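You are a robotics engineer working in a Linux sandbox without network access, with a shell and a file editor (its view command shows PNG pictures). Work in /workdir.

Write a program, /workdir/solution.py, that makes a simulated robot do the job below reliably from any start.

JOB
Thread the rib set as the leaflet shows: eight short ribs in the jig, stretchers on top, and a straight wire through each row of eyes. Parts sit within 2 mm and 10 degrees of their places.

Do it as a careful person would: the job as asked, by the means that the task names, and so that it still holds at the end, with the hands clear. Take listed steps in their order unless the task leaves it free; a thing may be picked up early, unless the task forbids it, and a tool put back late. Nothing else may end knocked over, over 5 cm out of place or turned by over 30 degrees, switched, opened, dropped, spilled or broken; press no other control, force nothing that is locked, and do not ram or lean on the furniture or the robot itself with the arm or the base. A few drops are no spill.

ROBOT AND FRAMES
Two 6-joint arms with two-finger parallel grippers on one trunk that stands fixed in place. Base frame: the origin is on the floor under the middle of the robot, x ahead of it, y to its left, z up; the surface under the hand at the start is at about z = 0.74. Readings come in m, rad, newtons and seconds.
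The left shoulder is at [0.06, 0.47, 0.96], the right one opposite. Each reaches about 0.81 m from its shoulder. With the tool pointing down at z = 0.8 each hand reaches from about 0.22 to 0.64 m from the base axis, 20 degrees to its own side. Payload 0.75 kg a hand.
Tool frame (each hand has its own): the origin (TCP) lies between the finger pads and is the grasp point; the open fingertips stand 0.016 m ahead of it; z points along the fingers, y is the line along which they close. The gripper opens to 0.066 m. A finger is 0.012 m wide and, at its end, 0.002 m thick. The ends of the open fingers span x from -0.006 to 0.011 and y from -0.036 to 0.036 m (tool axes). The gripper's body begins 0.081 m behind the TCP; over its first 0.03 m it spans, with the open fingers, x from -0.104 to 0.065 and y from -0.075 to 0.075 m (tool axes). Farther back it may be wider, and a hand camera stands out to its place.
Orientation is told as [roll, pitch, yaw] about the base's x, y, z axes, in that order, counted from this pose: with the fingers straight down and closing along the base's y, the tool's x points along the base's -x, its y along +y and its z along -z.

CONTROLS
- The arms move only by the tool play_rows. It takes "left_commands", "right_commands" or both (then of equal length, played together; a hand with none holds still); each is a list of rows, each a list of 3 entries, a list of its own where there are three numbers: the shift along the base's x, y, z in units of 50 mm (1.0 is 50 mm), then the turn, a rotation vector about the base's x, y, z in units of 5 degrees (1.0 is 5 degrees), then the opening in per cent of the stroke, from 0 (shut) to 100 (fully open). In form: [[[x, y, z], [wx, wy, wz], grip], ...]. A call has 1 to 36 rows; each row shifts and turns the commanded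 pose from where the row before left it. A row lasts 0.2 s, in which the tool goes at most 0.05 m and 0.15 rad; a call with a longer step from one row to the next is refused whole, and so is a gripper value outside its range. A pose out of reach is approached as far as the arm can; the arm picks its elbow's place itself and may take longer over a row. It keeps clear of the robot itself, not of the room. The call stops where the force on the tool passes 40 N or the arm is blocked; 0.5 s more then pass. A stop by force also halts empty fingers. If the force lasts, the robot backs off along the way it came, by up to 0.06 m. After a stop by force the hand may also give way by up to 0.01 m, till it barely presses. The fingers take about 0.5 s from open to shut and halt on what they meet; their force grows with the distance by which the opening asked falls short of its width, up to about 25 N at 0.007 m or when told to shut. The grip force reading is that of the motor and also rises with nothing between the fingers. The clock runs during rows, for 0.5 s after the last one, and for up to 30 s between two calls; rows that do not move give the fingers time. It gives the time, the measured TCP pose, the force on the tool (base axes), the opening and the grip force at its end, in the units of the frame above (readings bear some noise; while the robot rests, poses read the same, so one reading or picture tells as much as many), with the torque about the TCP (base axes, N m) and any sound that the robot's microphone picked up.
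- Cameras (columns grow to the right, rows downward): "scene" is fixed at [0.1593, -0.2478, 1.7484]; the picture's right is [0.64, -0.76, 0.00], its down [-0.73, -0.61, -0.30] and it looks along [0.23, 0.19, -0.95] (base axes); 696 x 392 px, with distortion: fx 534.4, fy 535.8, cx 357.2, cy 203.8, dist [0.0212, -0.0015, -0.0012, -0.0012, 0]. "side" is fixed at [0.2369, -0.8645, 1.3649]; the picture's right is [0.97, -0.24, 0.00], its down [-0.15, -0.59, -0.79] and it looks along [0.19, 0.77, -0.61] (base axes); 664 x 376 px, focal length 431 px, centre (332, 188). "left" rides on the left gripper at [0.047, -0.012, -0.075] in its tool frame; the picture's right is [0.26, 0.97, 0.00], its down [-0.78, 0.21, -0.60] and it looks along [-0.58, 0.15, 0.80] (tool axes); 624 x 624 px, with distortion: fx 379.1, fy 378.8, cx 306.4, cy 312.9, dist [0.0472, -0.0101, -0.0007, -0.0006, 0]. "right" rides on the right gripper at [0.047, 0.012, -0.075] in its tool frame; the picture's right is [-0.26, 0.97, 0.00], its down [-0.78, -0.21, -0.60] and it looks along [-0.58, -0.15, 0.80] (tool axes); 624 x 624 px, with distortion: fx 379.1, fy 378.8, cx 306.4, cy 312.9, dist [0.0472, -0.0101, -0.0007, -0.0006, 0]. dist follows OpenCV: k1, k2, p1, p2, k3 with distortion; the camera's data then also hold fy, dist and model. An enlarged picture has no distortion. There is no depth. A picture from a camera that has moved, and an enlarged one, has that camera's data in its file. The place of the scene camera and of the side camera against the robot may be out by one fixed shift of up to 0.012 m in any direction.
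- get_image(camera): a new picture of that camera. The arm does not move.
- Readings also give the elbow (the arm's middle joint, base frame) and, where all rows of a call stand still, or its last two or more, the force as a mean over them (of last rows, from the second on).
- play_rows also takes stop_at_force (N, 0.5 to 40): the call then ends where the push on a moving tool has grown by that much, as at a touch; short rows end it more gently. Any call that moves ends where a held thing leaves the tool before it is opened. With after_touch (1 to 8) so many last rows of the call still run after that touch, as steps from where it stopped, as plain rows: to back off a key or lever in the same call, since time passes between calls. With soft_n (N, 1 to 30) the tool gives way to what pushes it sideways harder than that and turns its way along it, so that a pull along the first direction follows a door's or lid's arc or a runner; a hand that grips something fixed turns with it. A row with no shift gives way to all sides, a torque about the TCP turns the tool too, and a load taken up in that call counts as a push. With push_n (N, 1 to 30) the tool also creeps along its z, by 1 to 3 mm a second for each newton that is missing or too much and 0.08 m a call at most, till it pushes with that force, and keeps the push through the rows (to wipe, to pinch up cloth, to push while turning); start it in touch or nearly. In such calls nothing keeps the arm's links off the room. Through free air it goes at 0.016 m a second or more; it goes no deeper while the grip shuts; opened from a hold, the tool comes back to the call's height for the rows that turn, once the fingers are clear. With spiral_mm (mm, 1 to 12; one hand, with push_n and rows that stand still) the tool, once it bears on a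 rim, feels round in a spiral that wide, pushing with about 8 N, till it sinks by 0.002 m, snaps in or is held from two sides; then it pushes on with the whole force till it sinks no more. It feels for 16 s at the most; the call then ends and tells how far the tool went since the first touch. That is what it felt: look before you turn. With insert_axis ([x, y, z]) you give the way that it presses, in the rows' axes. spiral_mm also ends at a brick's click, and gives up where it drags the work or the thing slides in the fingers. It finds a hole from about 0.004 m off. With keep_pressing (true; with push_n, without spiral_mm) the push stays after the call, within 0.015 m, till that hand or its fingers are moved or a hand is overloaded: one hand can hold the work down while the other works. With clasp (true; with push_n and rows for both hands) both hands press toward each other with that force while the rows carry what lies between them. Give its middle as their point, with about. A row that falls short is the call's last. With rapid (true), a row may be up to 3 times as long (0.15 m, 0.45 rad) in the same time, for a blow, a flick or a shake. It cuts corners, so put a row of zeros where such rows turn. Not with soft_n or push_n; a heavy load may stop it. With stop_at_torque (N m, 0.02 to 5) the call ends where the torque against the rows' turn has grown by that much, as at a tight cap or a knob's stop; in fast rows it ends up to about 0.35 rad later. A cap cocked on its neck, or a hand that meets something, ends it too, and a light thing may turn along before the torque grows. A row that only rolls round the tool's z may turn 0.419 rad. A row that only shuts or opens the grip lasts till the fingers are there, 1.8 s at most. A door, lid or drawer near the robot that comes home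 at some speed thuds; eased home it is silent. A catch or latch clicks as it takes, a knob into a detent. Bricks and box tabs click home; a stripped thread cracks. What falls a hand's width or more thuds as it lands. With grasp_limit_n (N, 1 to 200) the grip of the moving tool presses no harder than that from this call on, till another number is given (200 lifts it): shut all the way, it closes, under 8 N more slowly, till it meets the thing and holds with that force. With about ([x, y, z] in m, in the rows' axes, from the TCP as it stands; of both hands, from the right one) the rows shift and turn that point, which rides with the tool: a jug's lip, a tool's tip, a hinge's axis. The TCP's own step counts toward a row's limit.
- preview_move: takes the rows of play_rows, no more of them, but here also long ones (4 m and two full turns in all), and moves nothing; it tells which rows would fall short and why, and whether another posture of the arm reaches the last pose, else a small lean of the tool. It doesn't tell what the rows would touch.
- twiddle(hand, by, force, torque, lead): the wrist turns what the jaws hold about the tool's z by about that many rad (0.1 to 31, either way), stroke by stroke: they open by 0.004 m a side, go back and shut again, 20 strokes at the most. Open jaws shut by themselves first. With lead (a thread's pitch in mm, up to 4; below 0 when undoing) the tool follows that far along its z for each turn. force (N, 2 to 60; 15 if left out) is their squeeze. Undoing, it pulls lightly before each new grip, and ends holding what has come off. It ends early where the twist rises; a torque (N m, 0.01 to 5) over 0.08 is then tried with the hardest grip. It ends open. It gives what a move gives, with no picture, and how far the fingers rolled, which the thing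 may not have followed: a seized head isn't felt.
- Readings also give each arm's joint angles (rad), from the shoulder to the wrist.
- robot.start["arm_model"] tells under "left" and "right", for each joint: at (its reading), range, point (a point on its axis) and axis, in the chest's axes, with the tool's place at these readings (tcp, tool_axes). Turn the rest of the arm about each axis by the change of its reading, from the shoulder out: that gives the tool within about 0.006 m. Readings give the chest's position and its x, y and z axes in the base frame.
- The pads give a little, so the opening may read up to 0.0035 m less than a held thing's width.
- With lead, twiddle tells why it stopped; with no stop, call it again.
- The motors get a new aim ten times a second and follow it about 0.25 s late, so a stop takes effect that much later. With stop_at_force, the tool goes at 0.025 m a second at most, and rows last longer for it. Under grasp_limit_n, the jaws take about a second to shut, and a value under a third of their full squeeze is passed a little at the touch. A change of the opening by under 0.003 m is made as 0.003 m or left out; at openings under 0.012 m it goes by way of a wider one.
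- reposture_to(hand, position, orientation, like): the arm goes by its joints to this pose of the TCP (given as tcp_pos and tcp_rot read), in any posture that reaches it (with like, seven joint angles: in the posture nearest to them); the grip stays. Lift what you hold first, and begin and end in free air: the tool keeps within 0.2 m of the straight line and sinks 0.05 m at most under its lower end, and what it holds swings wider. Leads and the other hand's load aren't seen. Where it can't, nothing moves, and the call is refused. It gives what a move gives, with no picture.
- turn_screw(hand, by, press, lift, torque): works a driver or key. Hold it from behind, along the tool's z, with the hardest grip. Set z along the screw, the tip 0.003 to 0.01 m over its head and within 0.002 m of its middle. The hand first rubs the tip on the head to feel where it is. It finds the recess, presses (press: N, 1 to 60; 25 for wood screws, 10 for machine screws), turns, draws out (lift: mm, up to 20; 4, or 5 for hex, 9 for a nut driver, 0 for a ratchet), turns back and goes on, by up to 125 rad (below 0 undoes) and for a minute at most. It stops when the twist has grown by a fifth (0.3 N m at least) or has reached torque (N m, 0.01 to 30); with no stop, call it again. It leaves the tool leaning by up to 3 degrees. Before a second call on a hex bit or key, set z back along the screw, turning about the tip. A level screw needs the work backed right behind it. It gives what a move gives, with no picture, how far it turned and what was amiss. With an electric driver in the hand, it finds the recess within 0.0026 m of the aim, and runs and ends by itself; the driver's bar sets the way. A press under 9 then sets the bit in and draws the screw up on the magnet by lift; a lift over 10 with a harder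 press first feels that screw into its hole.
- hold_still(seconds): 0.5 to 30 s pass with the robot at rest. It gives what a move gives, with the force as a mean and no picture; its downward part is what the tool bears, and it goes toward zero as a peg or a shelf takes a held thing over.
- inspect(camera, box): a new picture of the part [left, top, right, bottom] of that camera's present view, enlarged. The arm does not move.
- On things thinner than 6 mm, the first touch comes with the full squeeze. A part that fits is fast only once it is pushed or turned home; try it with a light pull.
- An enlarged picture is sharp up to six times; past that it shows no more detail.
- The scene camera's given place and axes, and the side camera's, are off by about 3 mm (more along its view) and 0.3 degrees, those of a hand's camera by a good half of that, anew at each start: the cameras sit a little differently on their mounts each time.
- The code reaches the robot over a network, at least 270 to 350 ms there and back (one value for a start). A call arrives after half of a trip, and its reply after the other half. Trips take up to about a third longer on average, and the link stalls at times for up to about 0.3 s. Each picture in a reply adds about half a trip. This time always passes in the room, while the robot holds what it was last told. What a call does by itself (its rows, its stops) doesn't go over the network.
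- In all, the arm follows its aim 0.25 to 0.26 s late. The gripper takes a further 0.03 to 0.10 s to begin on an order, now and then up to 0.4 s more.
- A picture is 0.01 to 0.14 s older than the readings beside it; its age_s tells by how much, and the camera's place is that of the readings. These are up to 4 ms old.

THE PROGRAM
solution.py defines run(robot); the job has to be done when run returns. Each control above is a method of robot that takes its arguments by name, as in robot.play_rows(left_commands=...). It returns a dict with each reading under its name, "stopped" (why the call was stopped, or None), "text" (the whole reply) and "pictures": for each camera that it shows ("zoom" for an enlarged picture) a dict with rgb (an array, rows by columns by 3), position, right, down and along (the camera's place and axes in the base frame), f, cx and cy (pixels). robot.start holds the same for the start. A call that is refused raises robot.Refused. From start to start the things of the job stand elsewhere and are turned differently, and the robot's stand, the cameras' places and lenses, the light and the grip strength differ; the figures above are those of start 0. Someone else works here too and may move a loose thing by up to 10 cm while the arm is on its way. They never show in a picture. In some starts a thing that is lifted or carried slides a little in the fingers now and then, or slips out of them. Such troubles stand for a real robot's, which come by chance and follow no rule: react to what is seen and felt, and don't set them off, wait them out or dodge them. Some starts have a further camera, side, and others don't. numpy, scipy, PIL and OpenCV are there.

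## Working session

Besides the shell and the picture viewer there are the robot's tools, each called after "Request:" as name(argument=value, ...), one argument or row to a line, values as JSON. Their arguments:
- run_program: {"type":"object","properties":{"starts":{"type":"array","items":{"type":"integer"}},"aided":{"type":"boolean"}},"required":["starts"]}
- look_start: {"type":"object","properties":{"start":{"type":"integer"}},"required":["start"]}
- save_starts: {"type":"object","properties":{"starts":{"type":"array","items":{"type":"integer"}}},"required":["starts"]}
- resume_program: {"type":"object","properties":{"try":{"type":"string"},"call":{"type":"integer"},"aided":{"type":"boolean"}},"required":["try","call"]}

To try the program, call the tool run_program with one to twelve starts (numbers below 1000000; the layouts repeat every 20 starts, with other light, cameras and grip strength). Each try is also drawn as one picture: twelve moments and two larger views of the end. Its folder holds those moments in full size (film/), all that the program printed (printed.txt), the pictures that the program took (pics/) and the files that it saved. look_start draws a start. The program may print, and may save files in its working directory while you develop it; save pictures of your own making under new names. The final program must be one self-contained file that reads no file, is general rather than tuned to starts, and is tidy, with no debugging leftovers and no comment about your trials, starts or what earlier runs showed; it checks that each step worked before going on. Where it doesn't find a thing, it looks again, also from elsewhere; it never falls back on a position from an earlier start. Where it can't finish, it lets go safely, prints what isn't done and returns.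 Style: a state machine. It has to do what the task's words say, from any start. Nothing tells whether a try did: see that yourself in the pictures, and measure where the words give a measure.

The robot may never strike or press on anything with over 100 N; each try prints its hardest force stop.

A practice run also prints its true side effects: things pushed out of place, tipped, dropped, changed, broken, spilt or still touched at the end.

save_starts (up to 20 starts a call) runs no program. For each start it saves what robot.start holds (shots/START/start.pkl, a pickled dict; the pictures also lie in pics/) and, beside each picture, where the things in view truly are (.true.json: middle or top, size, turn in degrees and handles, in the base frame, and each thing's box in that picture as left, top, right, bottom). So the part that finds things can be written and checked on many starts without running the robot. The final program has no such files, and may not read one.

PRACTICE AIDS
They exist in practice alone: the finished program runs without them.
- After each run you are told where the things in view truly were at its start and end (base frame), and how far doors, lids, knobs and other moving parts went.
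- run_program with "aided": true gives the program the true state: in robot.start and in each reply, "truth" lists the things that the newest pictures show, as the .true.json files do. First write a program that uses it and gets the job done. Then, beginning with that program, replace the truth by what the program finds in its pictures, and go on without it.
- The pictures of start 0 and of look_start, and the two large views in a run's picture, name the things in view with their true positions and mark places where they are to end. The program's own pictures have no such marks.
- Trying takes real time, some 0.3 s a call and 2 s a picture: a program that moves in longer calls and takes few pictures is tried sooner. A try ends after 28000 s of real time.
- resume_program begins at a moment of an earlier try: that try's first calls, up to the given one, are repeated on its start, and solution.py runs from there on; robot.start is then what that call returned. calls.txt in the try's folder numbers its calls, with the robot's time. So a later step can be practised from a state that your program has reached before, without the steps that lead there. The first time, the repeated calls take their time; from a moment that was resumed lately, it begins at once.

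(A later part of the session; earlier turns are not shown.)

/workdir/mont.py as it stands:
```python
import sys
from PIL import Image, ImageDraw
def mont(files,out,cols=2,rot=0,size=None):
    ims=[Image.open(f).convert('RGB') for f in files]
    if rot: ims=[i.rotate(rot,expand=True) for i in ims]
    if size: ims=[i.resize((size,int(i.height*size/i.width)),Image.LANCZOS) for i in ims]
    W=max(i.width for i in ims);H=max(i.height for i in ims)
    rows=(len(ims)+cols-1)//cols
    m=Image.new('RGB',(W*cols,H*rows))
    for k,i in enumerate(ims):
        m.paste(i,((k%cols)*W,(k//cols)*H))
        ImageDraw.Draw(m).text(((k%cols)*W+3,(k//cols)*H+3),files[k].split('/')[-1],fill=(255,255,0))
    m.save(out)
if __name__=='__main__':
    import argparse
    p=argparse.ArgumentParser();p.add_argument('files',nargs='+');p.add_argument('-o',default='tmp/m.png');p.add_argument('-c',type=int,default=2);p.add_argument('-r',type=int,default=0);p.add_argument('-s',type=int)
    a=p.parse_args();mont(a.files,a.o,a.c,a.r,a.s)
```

```bash
cd /workdir && for s in 0 1 4 6 10 11 7 9; do echo "=== $s"; grep -n -E "standout|sight|STATE survey|STATE choose|fit [0-9]" runs/010_start$s/log.txt | head -42 | cut -c1-170 | awk 'NR<=40'; done | head -230
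```

```text
=== 0
15:   0    0.0   fit 4 n 108 share 0.85 weak 0.64 [-0.77 -3.14 -0.24 |3.6 -0.3 -0.4] sd [0.05 0.04 0.14 |1.9 1.8 1.2]
16:   0    0.0   fit 4 n 110 share 0.86 weak 0.68 [-0.84 -0.82 -0.16 |-0.2 -2.7 0.5] sd [0.05 0.04 0.14 |1.9 1.7 1.2]
17:   0    0.0 STATE survey slot None [] real 1
18:   0    0.0   fit 98 n 273 share 0.84 weak 0.67 [-3.88 22.52 -8.40 |25.1 -0.6 10.3] sd [0.14 0.20 0.51 |5.4 2.2 1.0]
19:   0    0.0   sight jig ok
20:   0    0.0   fit 98 n 432 share 0.85 weak 0.74 [5.62 -11.12 -0.06 |-18.4 -26.3 -37.7] sd [0.05 0.06 0.17 |2.1 1.3 0.4]
21:   0    0.0   sight jig ok
22:   0    0.0   fit 53 n 181 share 0.94 weak 0.87 [-4.35 3.32 4.50 |16.5 4.9 -12.1] sd [0.11 0.13 0.28 |2.8 1.8 1.0]
23:   0    0.0   sight rib holder ok
24:   0    0.0   fit 53 n 75 share 0.93 weak 0.87 [0.19 -0.15 -0.04 |-0.0 -0.2 0.3] sd [0.21 0.32 0.91 |3.2 2.5 1.8]
25:   0    0.0   sight rib holder ok
26:   0    0.0   fit 11 n 0 share 0.00 weak 0.00 [0.00 0.00 0.00 |0.0 0.0 0.0] sd 
27:   0    0.0   fit 11 n 0 share 0.00 weak 0.00 [0.00 0.00 0.00 |0.0 0.0 0.0] sd 
28:   0    0.0   sight wire holder FAILED
29:   0    0.0   fit 11 n 88 share 0.87 weak 0.81 [-5.25 7.50 0.25 |-1.1 0.5 -5.9] sd [0.33 0.44 0.85 |2.8 3.1 3.2]
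30:   0    0.0   sight wire holder ok
36:   3   13.3   fit 53 n 204 share 0.92 weak 0.85 [2.40 -1.10 0.93 |-8.1 -1.9 0.9] sd [0.07 0.06 0.16 |2.3 2.4 0.6]
37:   3   13.3   sight rib holder ok
38:   3   13.3   standout [-80   0   0] 0.54
39:   3   13.3   standout [-15   0   6] 0.21
40:   3   13.3   standout [15  0  6] 0.31
41:   3   13.3   standout [-80   0   0] 0.49
42:   3   13.3   standout [-15   0   6] 0.21
43:   3   13.3   standout [15  0  6] 0.08
44:   3   13.3   standout [-80   0   0] 0.30
45:   3   13.3   standout [-15   0   6] 0.06
46:   3   13.3   standout [15  0  6] 0.45
47:   3   13.3   standout [-80   0   0] 0.47
48:   3   13.3   standout [-15   0   6] 0.19
49:   3   13.3   standout [15  0  6] 0.10
50:   3   13.3   standout [-80   0   0] 0.50
51:   3   13.3   standout [-15   0   6] 0.20
52:   3   13.3   standout [15  0  6] 0.04
53:   3   13.3   standout [-80   0   0] 0.53
54:   3   13.3   standout [-15   0   6] 0.11
55:   3   13.3   standout [15  0  6] 0.55
56:   3   13.3   standout [-80   0   0] 0.73
57:   3   13.3   standout [-15   0   6] 0.33
58:   3   13.3   standout [15  0  6] 0.04
59:   3   13.3   standout [-80   0   0] 0.65
=== 1
16:   0    0.0   fit 4 n 106 share 0.86 weak 0.65 [-0.93 -1.36 2.16 |1.8 -0.9 1.8] sd [0.05 0.05 0.14 |2.0 1.7 1.2]
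17:   0    0.0   fit 4 n 109 share 0.87 weak 0.67 [1.81 -0.44 -2.18 |-1.1 -1.1 0.2] sd [0.04 0.04 0.13 |1.9 1.7 1.1]
18:   0    0.0 STATE survey slot None [] real 1
19:   0    0.0   fit 98 n 212 share 0.77 weak 0.56 [18.22 15.90 -4.12 |12.5 -29.7 74.9] sd [0.17 0.21 0.63 |6.4 3.2 1.2]
20:   0    0.0   sight jig ok
21:   0    0.0   fit 98 n 171 share 0.96 weak 0.82 [-16.73 3.60 0.92 |30.4 81.0 29.7] sd [0.11 0.07 0.24 |2.9 2.4 0.8]
22:   0    0.0   sight jig ok
23:   0    0.0   fit 53 n 157 share 0.93 weak 0.87 [-12.23 3.90 3.52 |12.7 6.3 33.3] sd [0.14 0.12 0.33 |3.1 2.1 1.1]
24:   0    0.0   sight rib holder ok
25:   0    0.0   fit 53 n 24 share 0.98 weak 0.98 [0.07 0.28 0.26 |0.5 0.6 -0.5] sd [1.18 0.42 0.93 |3.8 3.8 2.9]
26:   0    0.0   sight rib holder FAILED
27:   0    0.0   fit 11 n 0 share 0.00 weak 0.00 [0.00 0.00 0.00 |0.0 0.0 0.0] sd 
28:   0    0.0   fit 11 n 0 share 0.00 weak 0.00 [0.00 0.00 0.00 |0.0 0.0 0.0] sd 
29:   0    0.0   sight wire holder FAILED
30:   0    0.0   fit 11 n 105 share 0.86 weak 0.70 [8.94 15.22 1.96 |-2.4 -3.1 -5.1] sd [0.40 0.15 0.48 |3.7 1.7 2.0]
31:   0    0.0   sight wire holder ok
37:   3   13.4   fit 53 n 155 share 0.90 weak 0.74 [7.41 1.29 2.33 |-13.4 10.0 2.3] sd [0.08 0.07 0.16 |2.6 2.4 0.7]
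38:   3   13.4   sight rib holder ok
39:   3   13.4   standout [-80   0   0] 0.53
40:   3   13.4   standout [-15   0   6] 0.21
41:   3   13.4   standout [15  0  6] 0.30
42:   3   13.4   standout [-80   0   0] 0.46
43:   3   13.4   standout [-15   0   6] 0.23
44:   3   13.4   standout [15  0  6] 0.10
45:   3   13.4   standout [-80   0   0] 0.33
46:   3   13.4   standout [-15   0   6] 0.11
47:   3   13.4   standout [15  0  6] 0.43
48:   3   13.4   standout [-80   0   0] 0.41
49:   3   13.4   standout [-15   0   6] 0.21
50:   3   13.4   standout [15  0  6] 0.11
51:   3   13.4   standout [-80   0   0] 0.46
52:   3   13.4   standout [-15   0   6] 0.19
53:   3   13.4   standout [15  0  6] 0.09
54:   3   13.4   standout [-80   0   0] 0.49
55:   3   13.4   standout [-15   0   6] 0.26
56:   3   13.4   standout [15  0  6] 0.71
57:   3   13.4   standout [-80   0   0] 0.84
58:   3   13.4   standout [-15   0   6] 0.33
59:   3   13.4   standout [15  0  6] 0.13
60:   3   13.4   standout [-80   0   0] 0.79
=== 4
15:   0    0.0   fit 4 n 110 share 0.89 weak 0.75 [-0.49 0.31 0.06 |1.2 1.0 2.3] sd [0.04 0.04 0.13 |1.9 1.7 1.2]
16:   0    0.0   fit 4 n 111 share 0.84 weak 0.64 [0.70 0.47 -1.83 |-1.6 -1.1 -2.4] sd [0.04 0.04 0.13 |2.0 1.7 1.2]
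17:   0    0.0 STATE survey slot None [] real 0
18:   0    0.0   fit 98 n 107 share 0.67 weak 0.46 [-0.79 17.13 -6.62 |12.9 -32.3 -47.5] sd [0.53 0.66 2.85 |10.9 11.6 3.2]
19:   0    0.0   sight jig ok
20:   0    0.0   fit 98 n 465 share 0.86 weak 0.79 [-2.67 -5.91 -2.83 |-15.0 19.9 43.6] sd [0.07 0.08 0.24 |2.6 1.4 0.6]
21:   0    0.0   sight jig ok
22:   0    0.0   fit 53 n 207 share 0.87 weak 0.78 [-8.46 7.75 8.30 |18.0 -8.7 -1.8] sd [0.09 0.12 0.28 |4.4 2.1 0.9]
23:   0    0.0   sight rib holder ok
24:   0    0.0   fit 53 n 71 share 0.89 weak 0.85 [2.19 -0.33 0.65 |1.3 -0.7 -6.2] sd [0.33 0.36 0.96 |3.5 2.6 2.1]
25:   0    0.0   sight rib holder ok
26:   0    0.0   fit 11 n 0 share 0.00 weak 0.00 [0.00 0.00 0.00 |0.0 0.0 0.0] sd 
27:   0    0.0   fit 11 n 0 share 0.00 weak 0.00 [0.00 0.00 0.00 |0.0 0.0 0.0] sd 
28:   0    0.0   sight wire holder FAILED
29:   0    0.0   fit 11 n 104 share 0.89 weak 0.85 [5.97 0.63 1.10 |-1.4 2.9 -14.2] sd [0.31 0.28 0.58 |3.1 2.1 2.2]
30:   0    0.0   sight wire holder ok
36:   3   13.1   fit 53 n 180 share 0.76 weak 0.52 [2.27 5.31 -2.48 |7.4 -2.0 -1.3] sd [0.08 0.07 0.18 |2.6 2.7 0.7]
37:   3   13.1   sight rib holder ok
38:   3   13.1   standout [-80   0   0] 0.50
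39:   3   13.1   standout [-15   0   6] 0.23
40:   3   13.1   standout [15  0  6] 0.31
41:   3   13.1   standout [-80   0   0] 0.49
42:   3   13.1   standout [-15   0   6] 0.21
43:   3   13.1   standout [15  0  6] 0.13
44:   3   13.1   standout [-80   0   0] 0.33
45:   3   13.1   standout [-15   0   6] 0.13
46:   3   13.1   standout [15  0  6] 0.54
47:   3   13.1   standout [-80   0   0] 0.50
48:   3   13.1   standout [-15   0   6] 0.20
49:   3   13.1   standout [15  0  6] 0.07
50:   3   13.1   standout [-80   0   0] 0.49
51:   3   13.1   standout [-15   0   6] 0.22
52:   3   13.1   standout [15  0  6] 0.07
53:   3   13.1   standout [-80   0   0] 0.51
54:   3   13.1   standout [-15   0   6] 0.12
55:   3   13.1   standout [15  0  6] 0.80
56:   3   13.1   standout [-80   0   0] 0.75
57:   3   13.1   standout [-15   0   6] 0.36
58:   3   13.1   standout [15  0  6] 0.05
59:   3   13.1   standout [-80   0   0] 0.63
=== 6
16:   0    0.0   fit 4 n 110 share 0.89 weak 0.69 [-1.24 1.15 0.18 |-0.2 -0.1 1.8] sd [0.05 0.04 0.14 |1.9 1.6 1.2]
17:   0    0.0   fit 4 n 108 share 0.85 weak 0.60 [-2.27 -1.17 2.38 |-0.6 -1.4 -1.8] sd [0.05 0.05 0.14 |2.1 1.6 1.3]
18:   0    0.0 STATE survey slot None [] real 0
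19:   0    0.0   fit 98 n 121 share 0.71 weak 0.45 [-8.99 -19.47 7.89 |-40.0 15.4 -3.3] sd [0.41 0.55 2.10 |10.3 7.3 3.0]
20:   0    0.0   fit 98 n 121 share 0.70 weak 0.44 [-9.01 -19.50 7.95 |-40.6 15.4 -3.4] sd [0.41 0.55 2.11 |10.4 7.4 3.0]
21:   0    0.0   sight jig ok
22:   0    0.0   fit 98 n 341 share 0.84 weak 0.71 [-1.76 8.76 2.56 |40.7 11.2 -24.9] sd [0.06 0.05 0.15 |1.6 1.2 0.5]
23:   0    0.0   sight jig ok
24:   0    0.0   fit 53 n 214 share 0.92 weak 0.85 [2.89 2.16 -1.33 |-7.2 5.9 -3.0] sd [0.08 0.11 0.21 |3.2 1.5 0.8]
25:   0    0.0   sight rib holder ok
26:   0    0.0   fit 53 n 0 share 0.00 weak 0.00 [0.00 0.00 0.00 |0.0 0.0 0.0] sd 
27:   0    0.0   fit 53 n 0 share 0.00 weak 0.00 [0.00 0.00 0.00 |0.0 0.0 0.0] sd 
28:   0    0.0   sight rib holder FAILED
29:   0    0.0   fit 11 n 0 share 0.00 weak 0.00 [0.00 0.00 0.00 |0.0 0.0 0.0] sd 
30:   0    0.0   fit 11 n 0 share 0.00 weak 0.00 [0.00 0.00 0.00 |0.0 0.0 0.0] sd 
31:   0    0.0   sight wire holder FAILED
32:   0    0.0   fit 11 n 157 share 0.90 weak 0.86 [-10.43 -1.04 0.06 |-1.5 -0.2 5.0] sd [0.23 0.14 0.36 |2.8 1.8 1.3]
33:   0    0.0   sight wire holder ok
39:   3   13.3   fit 53 n 167 share 0.90 weak 0.69 [4.18 5.70 1.93 |-6.7 -5.9 9.3] sd [0.08 0.06 0.16 |2.3 2.4 0.6]
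40:   3   13.3   sight rib holder ok
41:   3   13.3   standout [-80   0   0] 0.58
42:   3   13.3   standout [-15   0   6] 0.22
43:   3   13.3   standout [15  0  6] 0.37
44:   3   13.3   standout [-80   0   0] 0.52
45:   3   13.3   standout [-15   0   6] 0.21
46:   3   13.3   standout [15  0  6] 0.14
47:   3   13.3   standout [-80   0   0] 0.34
48:   3   13.3   standout [-15   0   6] 0.10
49:   3   13.3   standout [15  0  6] 0.48
50:   3   13.3   standout [-80   0   0] 0.51
51:   3   13.3   standout [-15   0   6] 0.21
52:   3   13.3   standout [15  0  6] 0.11
53:   3   13.3   standout [-80   0   0] 0.53
54:   3   13.3   standout [-15   0   6] 0.20
55:   3   13.3   standout [15  0  6] 0.04
56:   3   13.3   standout [-80   0   0] 0.53
57:   3   13.3   standout [-15   0   6] 0.16
58:   3   13.3   standout [15  0  6] 0.71
59:   3   13.3   standout [-80   0   0] 0.83
60:   3   13.3   standout [-15   0   6] 0.35
=== 10
15:   0    0.0   fit 4 n 107 share 0.88 weak 0.74 [-1.90 1.67 2.98 |1.7 -2.2 -1.9] sd [0.05 0.04 0.14 |2.0 1.7 1.2]
16:   0    0.0   fit 4 n 109 share 0.83 weak 0.66 [0.62 -0.86 -0.23 |-1.1 -1.0 0.0] sd [0.05 0.05 0.13 |2.0 1.7 1.2]
17:   0    0.0 STATE survey slot None [] real 1
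18:   0    0.0   fit 98 n 86 share 0.63 weak 0.44 [-19.45 -10.28 5.60 |-22.8 -1.4 -99.6] sd [1.03 1.01 3.99 |12.0 16.0 5.4]
19:   0    0.0   fit 98 n 87 share 0.50 weak 0.26 [-20.17 -10.82 7.35 |-29.1 -4.3 -107.1] sd [1.08 1.05 4.12 |12.0 17.0 5.9]
20:   0    0.0   sight jig ok
21:   0    0.0   fit 98 n 503 share 0.77 weak 0.62 [-4.40 -16.82 -4.96 |-26.4 35.5 -30.1] sd [0.05 0.06 0.15 |1.9 1.0 0.5]
22:   0    0.0   sight jig ok
23:   0    0.0   fit 53 n 213 share 0.93 weak 0.89 [5.74 8.46 2.14 |-7.7 -15.9 -12.5] sd [0.07 0.11 0.21 |3.4 1.6 0.8]
24:   0    0.0   sight rib holder ok
25:   0    0.0   fit 53 n 65 share 0.89 weak 0.75 [0.16 0.48 0.64 |1.7 0.5 -1.3] sd [0.36 0.38 0.77 |3.1 2.4 2.2]
26:   0    0.0   sight rib holder ok
27:   0    0.0   fit 11 n 0 share 0.00 weak 0.00 [0.00 0.00 0.00 |0.0 0.0 0.0] sd 
28:   0    0.0   fit 11 n 0 share 0.00 weak 0.00 [0.00 0.00 0.00 |0.0 0.0 0.0] sd 
29:   0    0.0   sight wire holder FAILED
30:   0    0.0   fit 11 n 30 share 0.51 weak 0.46 [-0.90 9.34 -0.11 |-0.2 -0.3 -18.6] sd [12.96 0.88 1.19 |3.0 3.3 9.0]
31:   0    0.0   fit 11 n 30 share 0.51 weak 0.45 [-0.83 9.33 -0.09 |-0.2 -0.2 -19.3] sd [13.56 0.88 1.19 |3.0 3.3 9.0]
32:   0    0.0   sight wire holder FAILED
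40:   5   14.3   fit 11 n 110 share 0.66 weak 0.55 [23.95 -6.73 1.69 |-3.4 1.1 19.6] sd [0.31 0.45 0.68 |3.8 4.7 3.6]
41:   5   14.3   sight wire holder ok
47:   8   25.6   fit 53 n 163 share 0.92 weak 0.74 [3.44 8.80 0.73 |2.9 -21.6 9.8] sd [0.08 0.07 0.16 |2.4 2.5 0.6]
48:   8   25.6   sight rib holder ok
49:   8   25.6   standout [-80   0   0] 0.49
50:   8   25.6   standout [-15   0   6] 0.22
51:   8   25.6   standout [15  0  6] 0.36
52:   8   25.6   standout [-80   0   0] 0.49
53:   8   25.6   standout [-15   0   6] 0.21
54:   8   25.6   standout [15  0  6] 0.12
55:   8   25.6   standout [-80   0   0] 0.32
56:   8   25.6   standout [-15   0   6] 0.09
57:   8   25.6   standout [15  0  6] 0.44
58:   8   25.6   standout [-80   0   0] 0.49
59:   8   25.6   standout [-15   0   6] 0.20
60:   8   25.6   standout [15  0  6] 0.11
61:   8   25.6   standout [-80   0   0] 0.53
62:   8   25.6   standout [-15   0   6] 0.20
63:   8   25.6   standout [15  0  6] 0.04
64:   8   25.6   standout [-80   0   0] 0.53
65:   8   25.6   standout [-15   0   6] 0.15
66:   8   25.6   standout [15  0  6] 0.69
=== 11
14:   0    0.0   fit 4 n 103 share 0.90 weak 0.77 [-2.22 0.58 5.33 |1.8 0.9 -0.2] sd [0.05 0.05 0.15 |2.0 1.7 1.3]
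15:   0    0.0   fit 4 n 110 share 0.86 weak 0.67 [0.61 1.69 -1.94 |-1.9 -1.2 -0.3] sd [0.04 0.04 0.13 |1.9 1.7 1.2]
16:   0    0.0 STATE survey slot None [] real 1
17:   0    0.0   fit 98 n 232 share 0.80 weak 0.41 [1.99 0.67 -9.47 |16.9 -21.6 -48.0] sd [0.17 0.44 1.11 |7.3 4.7 1.5]
18:   0    0.0   fit 98 n 231 share 0.80 weak 0.41 [2.00 0.76 -9.22 |17.5 -22.6 -48.1] sd [0.16 0.44 1.10 |7.3 4.7 1.5]
19:   0    0.0   sight jig ok
20:   0    0.0   fit 98 n 402 share 0.86 weak 0.77 [-3.13 -22.62 -6.16 |-23.9 37.1 6.6] sd [0.13 0.09 0.27 |2.3 1.4 0.7]
21:   0    0.0   sight jig ok
22:   0    0.0   fit 53 n 182 share 0.85 weak 0.75 [-0.21 -4.39 8.83 |24.7 -3.6 -3.5] sd [0.13 0.13 0.32 |3.4 2.0 1.1]
23:   0    0.0   sight rib holder ok
24:   0    0.0   fit 53 n 90 share 0.91 weak 0.88 [0.79 0.39 0.22 |0.5 -1.4 -0.9] sd [0.27 0.32 0.78 |3.2 2.5 1.8]
25:   0    0.0   sight rib holder ok
26:   0    0.0   fit 11 n 0 share 0.00 weak 0.00 [0.00 0.00 0.00 |0.0 0.0 0.0] sd 
27:   0    0.0   fit 11 n 0 share 0.00 weak 0.00 [0.00 0.00 0.00 |0.0 0.0 0.0] sd 
28:   0    0.0   sight wire holder FAILED
29:   0    0.0   fit 11 n 56 share 0.80 weak 0.71 [-2.66 -7.07 1.17 |-1.5 2.5 -28.6] sd [0.46 0.57 0.69 |3.0 2.5 3.6]
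30:   0    0.0   sight wire holder ok
37:   3   13.5   fit 53 n 191 share 0.82 weak 0.63 [3.32 1.06 0.08 |-2.3 -9.0 -6.0] sd [0.08 0.06 0.18 |2.6 2.6 0.6]
38:   3   13.5   sight rib holder ok
39:   3   13.5   standout [-80   0   0] 0.51
40:   3   13.5   standout [-15   0   6] 0.20
41:   3   13.5   standout [15  0  6] 0.24
42:   3   13.5   standout [-80   0   0] 0.47
43:   3   13.5   standout [-15   0   6] 0.20
```

```bash
cd /workdir && ls runs/010_start0 | head -20; ls runs/010_start0/pics | head; python3 mont.py runs/010_start0/pics/001_left.png runs/010_start1/pics/001_left.png -c 2 -s 800 -o tmp/m.png
```

```text
calls.pkl
calls.txt
film
film.png
log.txt
o0000_l.jpg
o0000_r.jpg
o0003_l.jpg
o0005_l.jpg
o0008_l.jpg
o0013_l.jpg
o0016_l.jpg
o0020_l.jpg
o0022_l.jpg
o0025_l.jpg
o0030_l.jpg
o0033_l.jpg
o0037_l.jpg
o0039_l.jpg
o0042_l.jpg
000_left.json
000_left.png
000_right.json
000_right.png
000_scene.json
000_scene.png
000_side.json
000_side.png
005_left.json
005_left.pngTraceback (most recent call last):
  File "/workdir/mont.py", line 17, in <module>
    a=p.parse_args();mont(a.files,a.o,a.c,a.r,a.s)
                     ~~~~^^^^^^^^^^^^^^^^^^^^^^^^^
  File "/workdir/mont.py", line 4, in mont
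    ims=[Image.open(f).convert('RGB') for f in files]
         ~~~~~~~~~~^^^
    fp = builtins.open(filename, "rb")
FileNotFoundError: [Errno 2] No such file or directory: 'runs/010_start0/pics/001_left.png'
```

```bash
cd /workdir && python3 mont.py runs/010_start0/pics/005_left.png runs/010_start0/o0008_l.jpg -c 2 -s 800 -o tmp/m.png
```

```text
(no output)
```

View /workdir/tmp/m.png

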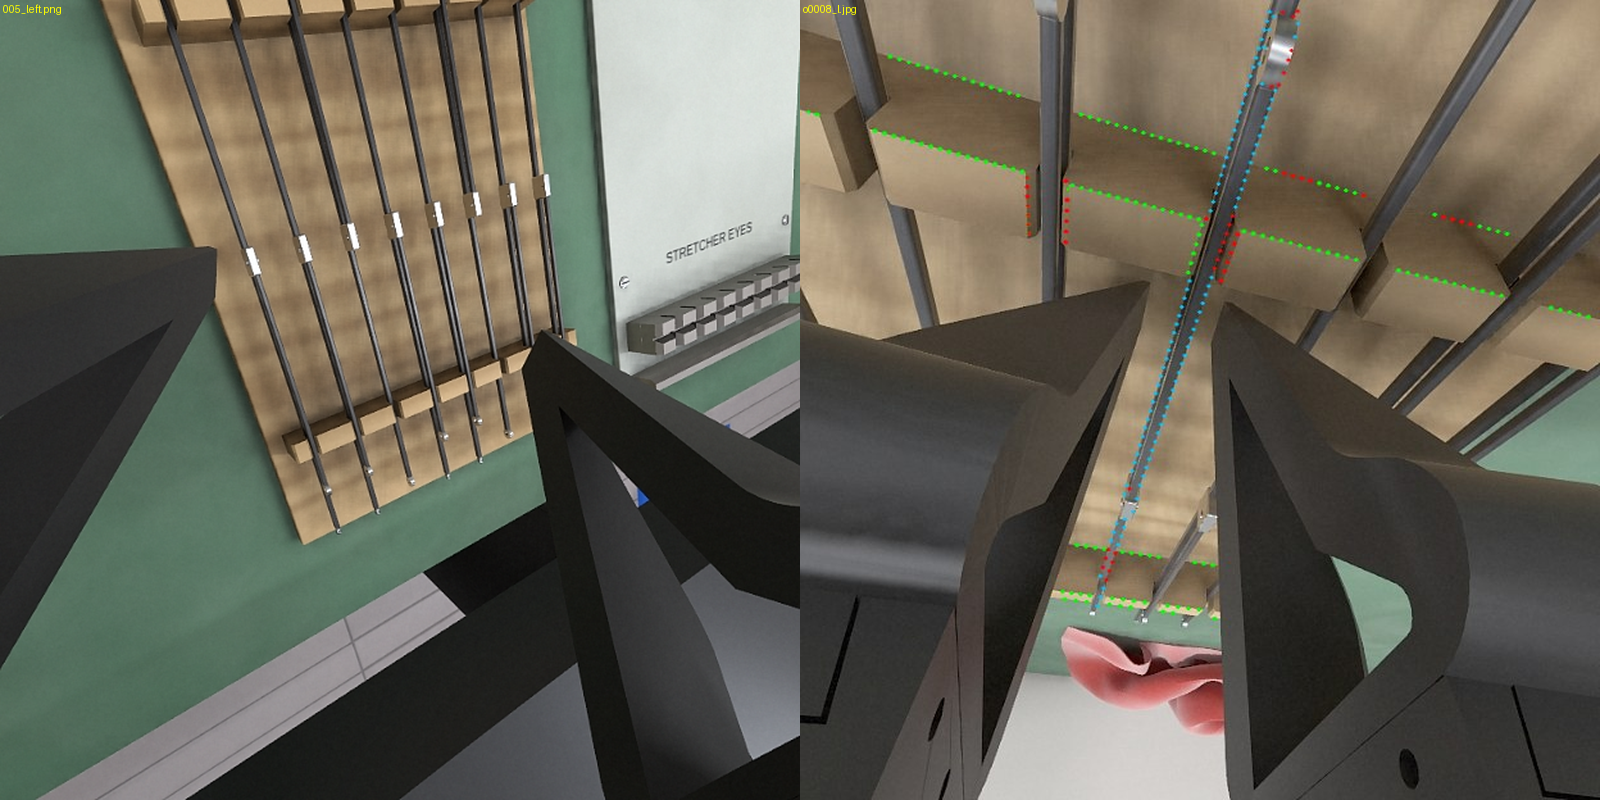

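```bash
cd /workdir && for s in 2 3; do echo "=== $s"; tail -n 32 runs/010_start$s/log.txt | cut -c1-190; done; echo === 1; tail -n 22 runs/010_start1/log.txt | cut -c1-190
```

```text
=== 2
  21   58.1   fit RIB n 70 share 0.53 weak 0.33 [1.52 -0.41 -1.12 |12.1 6.2 -5.9] sd [0.34 0.22 1.15 |10.7 9.4 1.9]
  21   58.1   load in jig [-112.92   77.13   20.7   137.07   75.34   19.65] roll 0.7
  21   58.1   fit 98 n 363 share 0.85 weak 0.72 [-0.27 -0.02 -1.06 |0.9 3.1 0.5] sd [0.04 0.05 0.16 |1.2 1.1 0.5]
  21   58.1   sight jig ok
  22   60.0   rows l 1 w 13.8 ff 0.2 F [1.7, -1.1, 0.9] 
  23   61.7   rows l 4 w 13.8 ff 0.1 F [3.3, -1.4, -2.1] 
  23   61.7   move l at [445. 112. 786.] miss [-0.69 -1.41 -1.93 |0.3 -4.0 1.9] q [-0.67  1.04  0.83 -0.22  1.55 -0.62]
  23   61.7 STATE check_rib slot 0 [('l', -68, -20)] real 104
  24   63.8   rows l 6 w 66.0 ff 0.0 F [5.7, -5.0, -1.5] 
  24   63.8   travel l at [434. 113. 843.] miss [-0.22 -0.17 -2.47 |6.2 -10.3 5.4] q [-0.68  0.91  0.88 -0.22  1.61 -0.65]
  25   63.8   fit 98 n 650 share 0.79 weak 0.69 [-0.11 0.06 -1.45 |3.1 -1.1 -1.5] sd [0.02 0.03 0.06 |0.9 0.4 0.2]
  25   63.8   sight jig ok
  25   63.8   fit RIB n 138 share 0.80 weak 0.11 [0.34 0.02 -0.43 |41.9 8.8 1.1] sd [0.72 0.05 0.92 |12.3 5.1 0.5]
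  25   63.8   part rib [-114.65   76.88   22.02  135.34   77.2    19.84] roll 2.4
  25   63.8 STATE choose slot 0 [('l', -68, -20)] real 110
  25   63.8 STATE take_rib slot 1 [('l', -68, -20)] real 110
  26   72.6   rows l 33 w 66.0 ff 0.0 F [5.9, -0.9, -1.8] 
  26   72.6   travel l at [560. 380. 822.] miss [0.55 0.18 0.68 |-1.2 5.3 2.9] q [-0.21  0.52  1.7   0.13  0.58  2.85]
  27   72.6   fit 53 n 237 share 0.89 weak 0.68 [-0.52 0.08 -0.14 |0.8 -0.7 -1.4] sd [0.04 0.04 0.07 |1.3 0.7 0.4]
  27   72.6   sight rib holder ok
  27   72.6   fit RIB n 167 share 0.81 weak 0.16 [-0.10 0.28 0.03 |51.1 -0.3 1.1] sd [0.40 0.04 0.39 |8.9 3.0 0.4]
  27   72.6   part rib [ 115.1    83.85   20.69 -134.9    83.58   20.77] roll 2.9
  28   74.7   rows l 1 w 14.7 ff 0.0 F [4.7, -1.9, -1.8] 
  29   77.6   rows l 10 w 14.7 ff 0.2 F [-4.8, 0.0, 1.8] 
  29   77.6   move l at [575. 380. 771.] miss [-2.27 0.75 -0.53 |2.9 -4.7 3.8] q [-0.18  0.67  1.64  0.04  0.49  2.93]
  30   79.0   rows l 2 w 14.7 ff 0.1 F [-3.6, 0.3, 1.6] 
  30   79.0   move l at [577. 380. 770.] miss [-0.82 0.09 1.03 |-0.4 -2.9 7.7] q [-0.18  0.67  1.63  0.03  0.49  2.95]
  31   79.0   fit 53 n 68 share 0.80 weak 0.67 [0.07 -0.19 0.44 |0.1 -0.6 0.9] sd [0.21 0.19 0.46 |2.2 2.6 1.8]
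  31   79.0   sight rib holder ok
  31   79.0   fit RIB n 93 share 0.66 weak 0.03 [-0.15 -0.25 -0.04 |102.7 0.0 -1.7] sd [0.48 0.06 0.37 |12.6 3.0 0.7]
  31   79.0   part rib [ 115.25   83.9    20.66 -134.75   84.05   20.68] roll 8.8
  31   79.0 PRINT the left arm has no way to its goal
=== 3
  15   41.0   rows l 8 w 1.8 ff 24.0 F [0.3, 1.0, 2.6] 
  15   41.0   move l at [344. 113. 772.] miss [-0.56 0.20 -0.30 |-3.0 -0.5 2.0] q [-0.9   0.64  1.64  0.    0.86 -0.9 ]
  16   41.0   fit RIB n 65 share 0.56 weak 0.27 [-0.11 -0.12 -0.44 |14.0 2.9 -2.3] sd [0.11 0.22 1.12 |10.1 9.3 2.2]
  16   41.0   load in jig [-114.57   77.45   21.31  135.43   76.37   20.7 ] roll 1.0
  16   41.0   fit 98 n 195 share 0.86 weak 0.76 [0.09 0.33 0.53 |-2.5 0.3 0.4] sd [0.10 0.08 0.40 |1.5 3.0 0.6]
  16   41.0   sight jig ok
  17   43.0   rows l 1 w 13.8 ff 0.1 F [0.8, -0.5, 1.0] 
  18   44.7   rows l 4 w 13.8 ff 0.1 F [0.5, -0.5, -2.7] 
  18   44.7   move l at [343. 112. 785.] miss [0.30 0.00 0.60 |0.0 0.0 2.0] q [-0.9   0.61  1.64 -0.    0.89 -0.9 ]
  18   44.7 STATE check_rib slot 0 [('l', -66, 0)] real 80
  19   46.8   rows l 6 w 65.8 ff 0.0 F [-0.1, -0.4, -1.6] 
  19   46.8   travel l at [334. 114. 843.] miss [0.74 -0.04 0.17 |4.6 0.7 -1.6] q [-0.92  0.49  1.62  0.01  1.04 -0.93]
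  20   46.8   fit 98 n 404 share 0.85 weak 0.75 [-0.03 -0.27 -1.05 |1.1 2.1 0.0] sd [0.04 0.04 0.10 |1.1 0.6 0.3]
  20   46.8   sight jig ok
  20   46.8   fit RIB n 66 share 0.79 weak 0.07 [0.24 -0.40 0.30 |35.2 1.1 -2.2] sd [0.84 0.09 0.94 |44.2 9.9 1.0]
  20   46.8   part rib [-114.76   76.85   21.89  135.24   76.31   21.59] roll 2.0
  20   46.8 STATE choose slot 0 [('l', -66, 0)] real 86
  20   46.8 STATE take_rib slot 1 [('l', -68, -15)] real 86
  21   55.5   rows l 32 w 65.8 ff 0.1 F [3.5, -1.9, -1.6] 
  21   55.5   travel l at [466. 380. 822.] miss [0.50 -1.05 1.07 |-2.6 5.3 6.2] q [-0.25  0.33  2.02  0.13  0.56  2.79]
  22   55.5   fit 53 n 227 share 0.85 weak 0.63 [-0.65 0.70 -0.00 |3.3 -0.9 -1.5] sd [0.04 0.04 0.10 |1.3 0.8 0.5]
  22   55.5   sight rib holder ok
  22   55.5   fit RIB n 155 share 0.79 weak 0.14 [0.03 0.32 0.05 |57.8 -0.5 1.2] sd [0.44 0.04 0.39 |9.2 2.9 0.5]
  22   55.5   part rib [ 114.97   83.81   20.68 -135.03   83.53   20.83] roll 3.3
  23   57.5   rows l 1 w 14.6 ff 0.1 F [3.8, -1.6, -2.0] 
  24   60.4   rows l 10 w 14.6 ff 0.0 F [-3.5, 0.1, 2.7] 
  24   60.4   move l at [478. 377. 770.] miss [0.56 1.74 0.05 |-2.1 4.3 1.6] q [-0.22  0.48  1.99  0.02  0.42  2.9 ]
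  25   60.4   fit 53 n 77 share 0.80 weak 0.64 [-0.14 -0.08 0.59 |0.4 -1.1 1.6] sd [0.22 0.22 0.29 |2.2 1.8 2.1]
  25   60.4   sight rib holder ok
  25   60.4   fit RIB n 173 share 0.73 weak 0.05 [-0.06 -0.16 -0.08 |96.8 -0.2 -0.9] sd [0.35 0.04 0.30 |5.6 3.0 0.4]
  25   60.4   part rib [ 115.03   83.86   20.58 -134.97   83.81   20.75] roll 8.8
  25   60.4 PRINT the left arm has no way to its goal
=== 1
 139  264.9   travel l at [507. 283. 815.] miss [1.76 -0.64 0.17 |2.2 -4.2 -0.2] q [-0.33  1.14  0.6  -0.17  1.98  2.76]
 140  264.9   fit 53 n 198 share 0.74 weak 0.37 [0.70 -0.95 0.17 |1.2 0.3 -4.2] sd [0.20 0.11 0.14 |1.0 0.8 0.9]
 140  264.9   fit 53 n 198 share 0.74 weak 0.37 [0.70 -0.95 0.17 |1.3 0.3 -4.3] sd [0.20 0.11 0.14 |1.0 0.8 0.9]
 140  264.9   sight rib holder ok
 140  264.9   fit RIB n 90 share 0.67 weak 0.46 [1.20 -0.03 -0.05 |30.1 0.3 -2.0] sd [0.42 0.10 0.36 |11.6 2.9 0.9]
 140  264.9   part rib [ 113.8    35.8    20.68 -136.2    36.3    20.61] roll 1.7
 141  267.2   rows l 1 w 14.8 ff 0.2 F [-0.4, 0.7, 1.6] 
 142  270.0   rows l 10 w 14.8 ff 0.0 F [7.9, -2.2, -2.3] 
 142  270.0   move l at [475. 284. 771.] miss [0.61 -1.20 -1.10 |0.9 6.6 1.3] q [-0.34  1.03  0.98 -0.18  1.7   2.82]
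 143  270.0   fit 53 n 155 share 0.58 weak 0.25 [-0.76 0.21 -0.09 |1.0 0.4 -1.1] sd [0.18 0.26 0.13 |1.8 0.8 2.3]
 143  270.0   fit 53 n 155 share 0.59 weak 0.24 [-0.80 0.27 -0.13 |1.4 0.4 -1.6] sd [0.20 0.33 0.14 |2.3 0.8 2.9]
 143  270.0   sight rib holder ok
 143  270.0   fit RIB n 111 share 0.57 weak 0.34 [-0.75 0.42 0.08 |30.5 -0.2 -3.3] sd [0.34 0.10 0.27 |8.3 2.5 0.9]
 143  270.0   part rib [ 114.55   35.     20.77 -135.45   36.33   20.71] roll 3.5
 144  272.1   rows l 2 w 14.8 ff 0.1 F [0.2, -0.3, 0.0] 
 144  272.1   move l at [473. 283. 770.] miss [0.04 -0.75 1.11 |5.6 0.5 -4.0] q [-0.34  1.03  0.99 -0.2   1.7   2.84]
 145  273.3   rows l 1 w 1.7 ff 25.0 F [4.8, -0.6, 0.0] 
 146  275.2     TRUTH short black rib [413. 282. 779.] 90.0 [  4. 283.  12.]
 146  275.2   rows l 5 w 1.7 ff 25.0 F [7.2, -2.3, -2.4] 
 146  275.2   move l at [473. 283. 784.] miss [-0.39 -0.50 0.14 |3.0 -3.0 -0.1] q [-0.34  1.    0.99 -0.2   1.72  2.84]
 146  275.2 STATE lay_rib slot 7 [('l', -65, 35)] real 447
 146  275.2 PRINT the left arm has no way to its goal
```

```bash
cd /workdir && for s in 7 9; do echo "=== $s"; grep -v standout runs/010_start$s/log.txt | cut -c1-190; done
```

```text
=== 7
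   0    0.0     TRUTH threading jig [460.  35. 756.] -90.0 [210. 320.  32.]
   0    0.0     TRUTH short black rib [456. 379. 764.] -90.0 [  4. 283.  12.]
   0    0.0     TRUTH short black rib [456. 355. 764.] -90.0 [  4. 283.  12.]
   0    0.0     TRUTH short black rib [463. 331. 764.] 90.0 [  4. 283.  12.]
   0    0.0     TRUTH short black rib [456. 307. 764.] -90.0 [  4. 283.  12.]
   0    0.0     TRUTH short black rib [456. 283. 764.] -90.0 [  4. 283.  12.]
   0    0.0     TRUTH short black rib [463. 259. 764.] 90.0 [  4. 283.  12.]
   0    0.0     TRUTH short black rib [457. 235. 764.] -90.0 [  4. 283.  12.]
   0    0.0     TRUTH short black rib [457. 211. 764.] -90.0 [  4. 283.  12.]
   0    0.0     TRUTH straight wire [ 483. -257.  759.] -87.0 [220.   1.   1.]
   0    0.0     TRUTH straight wire [ 447. -259.  759.] -87.0 [220.   1.   1.]
   0    0.0     TRUTH long rib holder [460. 295. 754.] -90.0 [205. 300.  29.]
   0    0.0     TRUTH wire holder [ 465. -258.  750.] -87.0 [230.  75.  21.]
   0    0.0     TRUTH rib set leaflet [754.   2. 873.] -88.0 [420. 193. 265.]
   0    0.0 STATE calibrate slot None [] real 0
   0    0.0   fit 4 n 107 share 0.85 weak 0.73 [-0.52 1.55 3.07 |0.1 -0.8 -0.2] sd [0.05 0.04 0.14 |2.0 1.7 1.2]
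   0    0.0   fit 4 n 107 share 0.85 weak 0.67 [0.33 -0.18 3.37 |-1.1 -1.1 -0.5] sd [0.05 0.04 0.15 |2.0 1.6 1.2]
   0    0.0 STATE survey slot None [] real 1
   0    0.0   fit 98 n 50 share 0.65 weak 0.47 [-3.34 51.38 -29.04 |66.5 31.2 40.0] sd [23.24 4.28 12.54 |20.4 36.6 14.1]
   0    0.0   sight jig ok
   0    0.0   fit 98 n 378 share 0.92 weak 0.87 [-4.16 9.26 4.30 |28.0 2.6 18.9] sd [0.07 0.07 0.18 |1.8 1.4 0.5]
   0    0.0   sight jig ok
   0    0.0   fit 53 n 180 share 0.55 weak 0.11 [13.02 -37.73 -11.22 |-8.4 14.4 23.5] sd [0.14 0.18 0.29 |8.6 3.9 1.4]
   0    0.0   fit 53 n 179 share 0.56 weak 0.11 [12.98 -37.64 -11.40 |-11.5 16.6 24.0] sd [0.13 0.18 0.29 |8.6 3.9 1.3]
   0    0.0   sight rib holder FAILED
   0    0.0   fit 53 n 0 share 0.00 weak 0.00 [0.00 0.00 0.00 |0.0 0.0 0.0] sd 
   0    0.0   fit 53 n 0 share 0.00 weak 0.00 [0.00 0.00 0.00 |0.0 0.0 0.0] sd 
   0    0.0   sight rib holder FAILED
   1    4.9   rows l 9 w 66.0 ff 0.1 F [3.8, -1.1, 0.5] 
   1    4.9   travel l at [291. 470. 960.] miss [-1.20 0.50 0.30 |-2.0 0.0 0.0] q [ 0.   -0.36  2.28  0.    1.22 -0.  ]
   2    9.2     TRUTH red rosette [ 485. -775.  760.] -90.0 [38. 38.  3.]
   2    9.2     TRUTH buffer spring [ 550. -775.  762.] -90.0 [12. 12. 26.]
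   2    9.2   rows r 17 w 66.0 ff 0.1 F [2.6, 0.9, 0.4] 
   2    9.2   travel r at [ 292. -470.  959.] miss [-1.70 -0.20 1.40 |2.0 3.0 2.0] q [ 0.   -0.36  2.28 -0.    1.22  0.  ]
   4   13.3   rows l 13 w 66.0 ff 0.1 F [-3.4, 4.1, -1.2] 
   4   13.3   travel l at [ 328.  151. 1028.] miss [2.00 0.60 1.70 |-5.0 9.0 0.0] q [-0.87  0.2   1.41 -0.    1.53 -0.87]
   5   13.3   fit 53 n 160 share 0.78 weak 0.60 [-12.73 -46.93 -8.68 |-123.1 49.5 -2.0] sd [0.12 0.18 0.34 |4.6 2.4 1.2]
   5   13.3   sight rib holder ok
   5   13.3   fit 11 n 0 share 0.00 weak 0.00 [0.00 0.00 0.00 |0.0 0.0 0.0] sd 
   5   13.3   fit 11 n 0 share 0.00 weak 0.00 [0.00 0.00 0.00 |0.0 0.0 0.0] sd 
   5   13.3   sight wire holder FAILED
   5   13.3   fit 11 n 115 share 0.93 weak 0.87 [-8.13 -8.00 -0.95 |1.1 3.1 32.2] sd [0.28 0.22 0.57 |3.0 2.2 1.7]
   5   13.3   sight wire holder ok
   6   21.9     TRUTH red cloth [793. 445. 761.] None [0.]
   6   21.9   rows l 29 w 66.0 ff 0.1 F [3.6, -0.5, -1.7] 
   6   21.9   travel l at [408. 375. 903.] miss [0.67 0.63 0.34 |2.7 -6.5 4.0] q [ 0.01 -0.01  2.3  -0.89  0.68 -2.1 ]
   7   21.9   fit 53 n 186 share 0.29 weak 0.03 [-2.34 9.32 -2.81 |12.6 -3.1 15.5] sd [0.17 0.09 0.44 |6.3 10.0 1.2]
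   7   21.9   fit 53 n 115 share 0.67 weak 0.25 [28.31 10.33 9.26 |-38.8 -26.1 14.8] sd [0.31 0.09 1.32 |4.8 7.0 1.3]
   7   21.9   sight rib holder FAILED
   7   21.9 PRINT the rib holder is not where it was
=== 9
   0    0.0     TRUTH threading jig [410. -15. 756.] -90.0 [210. 320.  32.]
   0    0.0     TRUTH short black rib [407. 329. 764.] -90.0 [  4. 283.  12.]
   0    0.0     TRUTH short black rib [407. 305. 764.] -90.0 [  4. 283.  12.]
   0    0.0     TRUTH short black rib [413. 281. 764.] 90.0 [  4. 283.  12.]
   0    0.0     TRUTH short black rib [407. 257. 764.] -90.0 [  4. 283.  12.]
   0    0.0     TRUTH short black rib [407. 233. 764.] -90.0 [  4. 283.  12.]
   0    0.0     TRUTH short black rib [413. 209. 764.] 90.0 [  4. 283.  12.]
   0    0.0     TRUTH short black rib [407. 185. 764.] -90.0 [  4. 283.  12.]
   0    0.0     TRUTH short black rib [407. 161. 764.] -90.0 [  4. 283.  12.]
   0    0.0     TRUTH straight wire [ 449. -325.  759.] -91.0 [220.   1.   1.]
   0    0.0     TRUTH straight wire [ 413. -324.  759.] -91.0 [220.   1.   1.]
   0    0.0     TRUTH long rib holder [410. 245. 754.] -90.0 [205. 300.  29.]
   0    0.0     TRUTH wire holder [ 431. -325.  750.] -91.0 [230.  75.  21.]
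   0    0.0     TRUTH rib set leaflet [ 749. -100.  873.] -87.0 [420. 193. 265.]
   0    0.0 STATE calibrate slot None [] real 0
   0    0.0   fit 4 n 108 share 0.88 weak 0.73 [-1.85 0.21 1.84 |1.6 -1.8 0.7] sd [0.05 0.04 0.14 |2.0 1.7 1.2]
   0    0.0   fit 4 n 110 share 0.87 weak 0.73 [-1.61 -1.66 1.70 |-0.0 -1.5 -0.8] sd [0.05 0.04 0.14 |2.0 1.6 1.2]
   0    0.0 STATE survey slot None [] real 1
   0    0.0   fit 98 n 52 share 0.35 weak 0.23 [-1.46 2.26 0.87 |-9.6 -0.3 -36.7] sd [25.09 3.63 12.55 |20.4 36.3 12.1]
   0    0.0   fit 98 n 55 share 0.41 weak 0.38 [19.67 3.40 6.35 |-13.1 -29.3 -36.2] sd [1.23 3.28 11.62 |20.6 22.3 7.8]
   0    0.0   sight jig FAILED
   0    0.0   fit 98 n 255 share 0.86 weak 0.70 [-1.33 -4.94 -2.35 |-10.2 58.6 -48.4] sd [0.08 0.06 0.19 |2.0 1.6 0.6]
   0    0.0   sight jig ok
   0    0.0   fit 53 n 144 share 0.93 weak 0.87 [21.57 3.35 2.63 |7.2 -56.5 -13.2] sd [0.14 0.13 0.26 |5.2 3.0 1.2]
   0    0.0   sight rib holder ok
   0    0.0   fit 53 n 52 share 0.98 weak 0.98 [0.92 6.42 0.21 |0.8 0.0 -13.7] sd [11.29 0.56 1.16 |3.7 3.4 3.2]
   0    0.0   sight rib holder ok
   0    0.0   fit 11 n 0 share 0.00 weak 0.00 [0.00 0.00 0.00 |0.0 0.0 0.0] sd 
   0    0.0   fit 11 n 0 share 0.00 weak 0.00 [0.00 0.00 0.00 |0.0 0.0 0.0] sd 
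   0    0.0   sight wire holder FAILED
   0    0.0   fit 11 n 89 share 0.85 weak 0.74 [5.45 -14.16 1.21 |-1.5 2.9 3.7] sd [0.40 0.34 0.74 |3.3 2.6 2.5]
   0    0.0   sight wire holder ok
   1    6.7   rows r 16 w 66.0 ff 0.1 F [2.9, -0.1, 0.4] 
   1    6.7   travel r at [ 290. -471.  962.] miss [-0.10 -0.60 -2.10 |-1.0 2.0 -1.0] q [-0.   -0.37  2.28  0.    1.23 -0.  ]
   2   13.2     TRUTH red cloth [743. 395. 761.] None [0.]
   2   13.2   rows l 28 w 66.0 ff 0.1 F [3.3, -1.8, -1.7] 
   2   13.2   travel l at [383. 340. 908.] miss [-0.75 -0.51 -0.11 |-2.4 3.8 2.2] q [-0.13 -0.08  2.35 -0.83  0.65 -2.18]
   3   13.2   fit 53 n 209 share 0.90 weak 0.81 [1.51 4.43 -1.94 |13.6 -11.1 6.5] sd [0.07 0.06 0.16 |2.3 2.5 0.6]
   3   13.2   sight rib holder ok
   3   13.2 STATE choose slot None [] real 20
   3   13.2 STATE take_rib slot 0 [('l', -66, 0)] real 21
   4   20.9   rows l 29 w 66.0 ff 0.1 F [-2.8, 1.1, 0.7] 
   4   20.9   travel l at [342. 298. 827.] miss [0.87 -0.56 0.78 |0.9 4.6 1.5] q [-0.56  0.19  2.19  0.03  0.73 -0.54]
   5   20.9   fit 53 n 245 share 0.89 weak 0.41 [0.33 0.53 -1.64 |5.1 -4.4 1.7] sd [0.06 0.07 0.17 |1.6 1.0 0.5]
   5   20.9   fit 53 n 246 share 0.89 weak 0.41 [0.32 0.52 -1.63 |5.2 -4.4 1.8] sd [0.06 0.07 0.17 |1.6 1.0 0.5]
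   5   20.9   sight rib holder ok
   5   20.9   fit RIB n 133 share 0.82 weak 0.12 [0.19 -0.05 -0.03 |6.8 0.3 -0.7] sd [0.54 0.06 0.38 |9.6 3.0 0.6]
   5   20.9   part rib [-114.81   60.03   20.71  135.19   59.86   20.64] roll 0.4
   6   23.2   rows l 1 w 14.7 ff 0.0 F [-2.6, 0.9, 0.5] 
   7   26.1   rows l 10 w 14.7 ff 0.1 F [-0.6, 0.6, 1.5] 
   7   26.1   move l at [344. 298. 773.] miss [-1.73 0.58 -1.44 |2.9 -7.3 -5.9] q [-0.56  0.34  2.21  0.06  0.54 -0.57]
   8   27.3   rows l 2 w 14.7 ff 0.1 F [0.7, 0.8, 2.0] 
   8   27.3   move l at [341. 296. 770.] miss [1.73 -1.60 1.58 |-2.7 1.6 1.2] q [-0.57  0.35  2.21  0.06  0.54 -0.58]
   9   28.5   rows l 2 w 14.7 ff 0.0 F [1.5, -2.2, -2.9] 
   9   28.5   move l at [340. 296. 770.] miss [2.18 -1.71 0.66 |-0.7 3.6 1.2] q [-0.57  0.35  2.21  0.06  0.54 -0.57]
  10   29.8   rows l 2 w 14.7 ff 0.0 F [0.3, 0.2, -2.4] 
  10   29.8   move l at [341. 298. 771.] miss [1.44 -0.18 0.60 |-4.4 3.6 8.2] q [-0.57  0.35  2.21  0.06  0.55 -0.57]
  11   29.8   fit 53 n 220 share 0.81 weak 0.32 [0.25 0.48 -0.01 |0.2 0.8 0.2] sd [0.05 0.07 0.17 |1.6 0.5 0.5]
  11   29.8   fit 53 n 220 share 0.81 weak 0.32 [0.24 0.48 0.00 |0.1 0.8 0.2] sd [0.05 0.07 0.17 |1.6 0.5 0.5]
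  11   29.8   sight rib holder ok
  11   29.8   fit RIB n 157 share 0.71 weak 0.40 [-0.26 0.25 -0.03 |25.2 0.3 0.1] sd [0.13 0.05 0.28 |6.5 2.9 0.6]
  11   29.8   part rib [-115.07   60.26   20.71  134.93   60.13   20.57] roll 1.8
  12   31.8   rows l 2 w 14.7 ff 0.1 F [-2.4, 2.2, 1.5] 
  12   31.8   move l at [342. 298. 771.] miss [1.09 -0.17 0.21 |0.3 3.1 -1.1] q [-0.58  0.35  2.2   0.09  0.56 -0.61]
  13   33.0   rows l 1 w 1.5 ff 33.2 F [-1.3, 1.1, 1.2] 
  14   34.9     TRUTH short black rib [408. 303. 779.] -90.0 [  4. 283.  12.]
  14   34.9   rows l 5 w 1.5 ff 33.2 F [0.1, 0.2, -2.3] 
  14   34.9   move l at [343. 296. 785.] miss [-1.06 -1.15 -0.19 |1.9 -2.9 -3.1] q [-0.58  0.31  2.2   0.08  0.61 -0.61]
  14   34.9 STATE lay_rib slot 0 [('l', -66, 0)] real 50
  15   38.9     TRUTH short black rib [427.  64. 785.] -90.0 [  4. 283.  12.]
  15   38.9   rows l 16 w 1.5 ff 32.6 F [0.1, 1.8, 1.8] 
  15   38.9   travel l at [359.  54. 790.] miss [0.89 2.48 1.73 |-6.1 4.6 -1.5] q [-0.96  0.74  1.36  0.04  1.01 -0.95]
  16   38.9   fit RIB n 68 share 0.89 weak 0.39 [0.27 0.17 -0.10 |22.0 0.1 -0.6] sd [0.15 0.20 1.13 |8.8 9.2 1.8]
  16   38.9   load in jig [-115.5    79.66   41.81  134.49   79.96   40.67] roll 1.6
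  16   38.9   fit 98 n 417 share 0.16 weak 0.03 [17.60 -0.22 3.07 |-0.9 -3.1 -3.0] sd [0.13 0.19 0.73 |3.9 4.7 1.6]
  16   38.9   fit 98 n 435 share 0.20 weak 0.03 [20.40 2.48 -5.41 |4.6 -0.5 -1.1] sd [0.10 0.14 0.60 |4.1 3.0 1.0]
  16   38.9   sight jig FAILED
  16   38.9 PRINT the jig is not where it was
```

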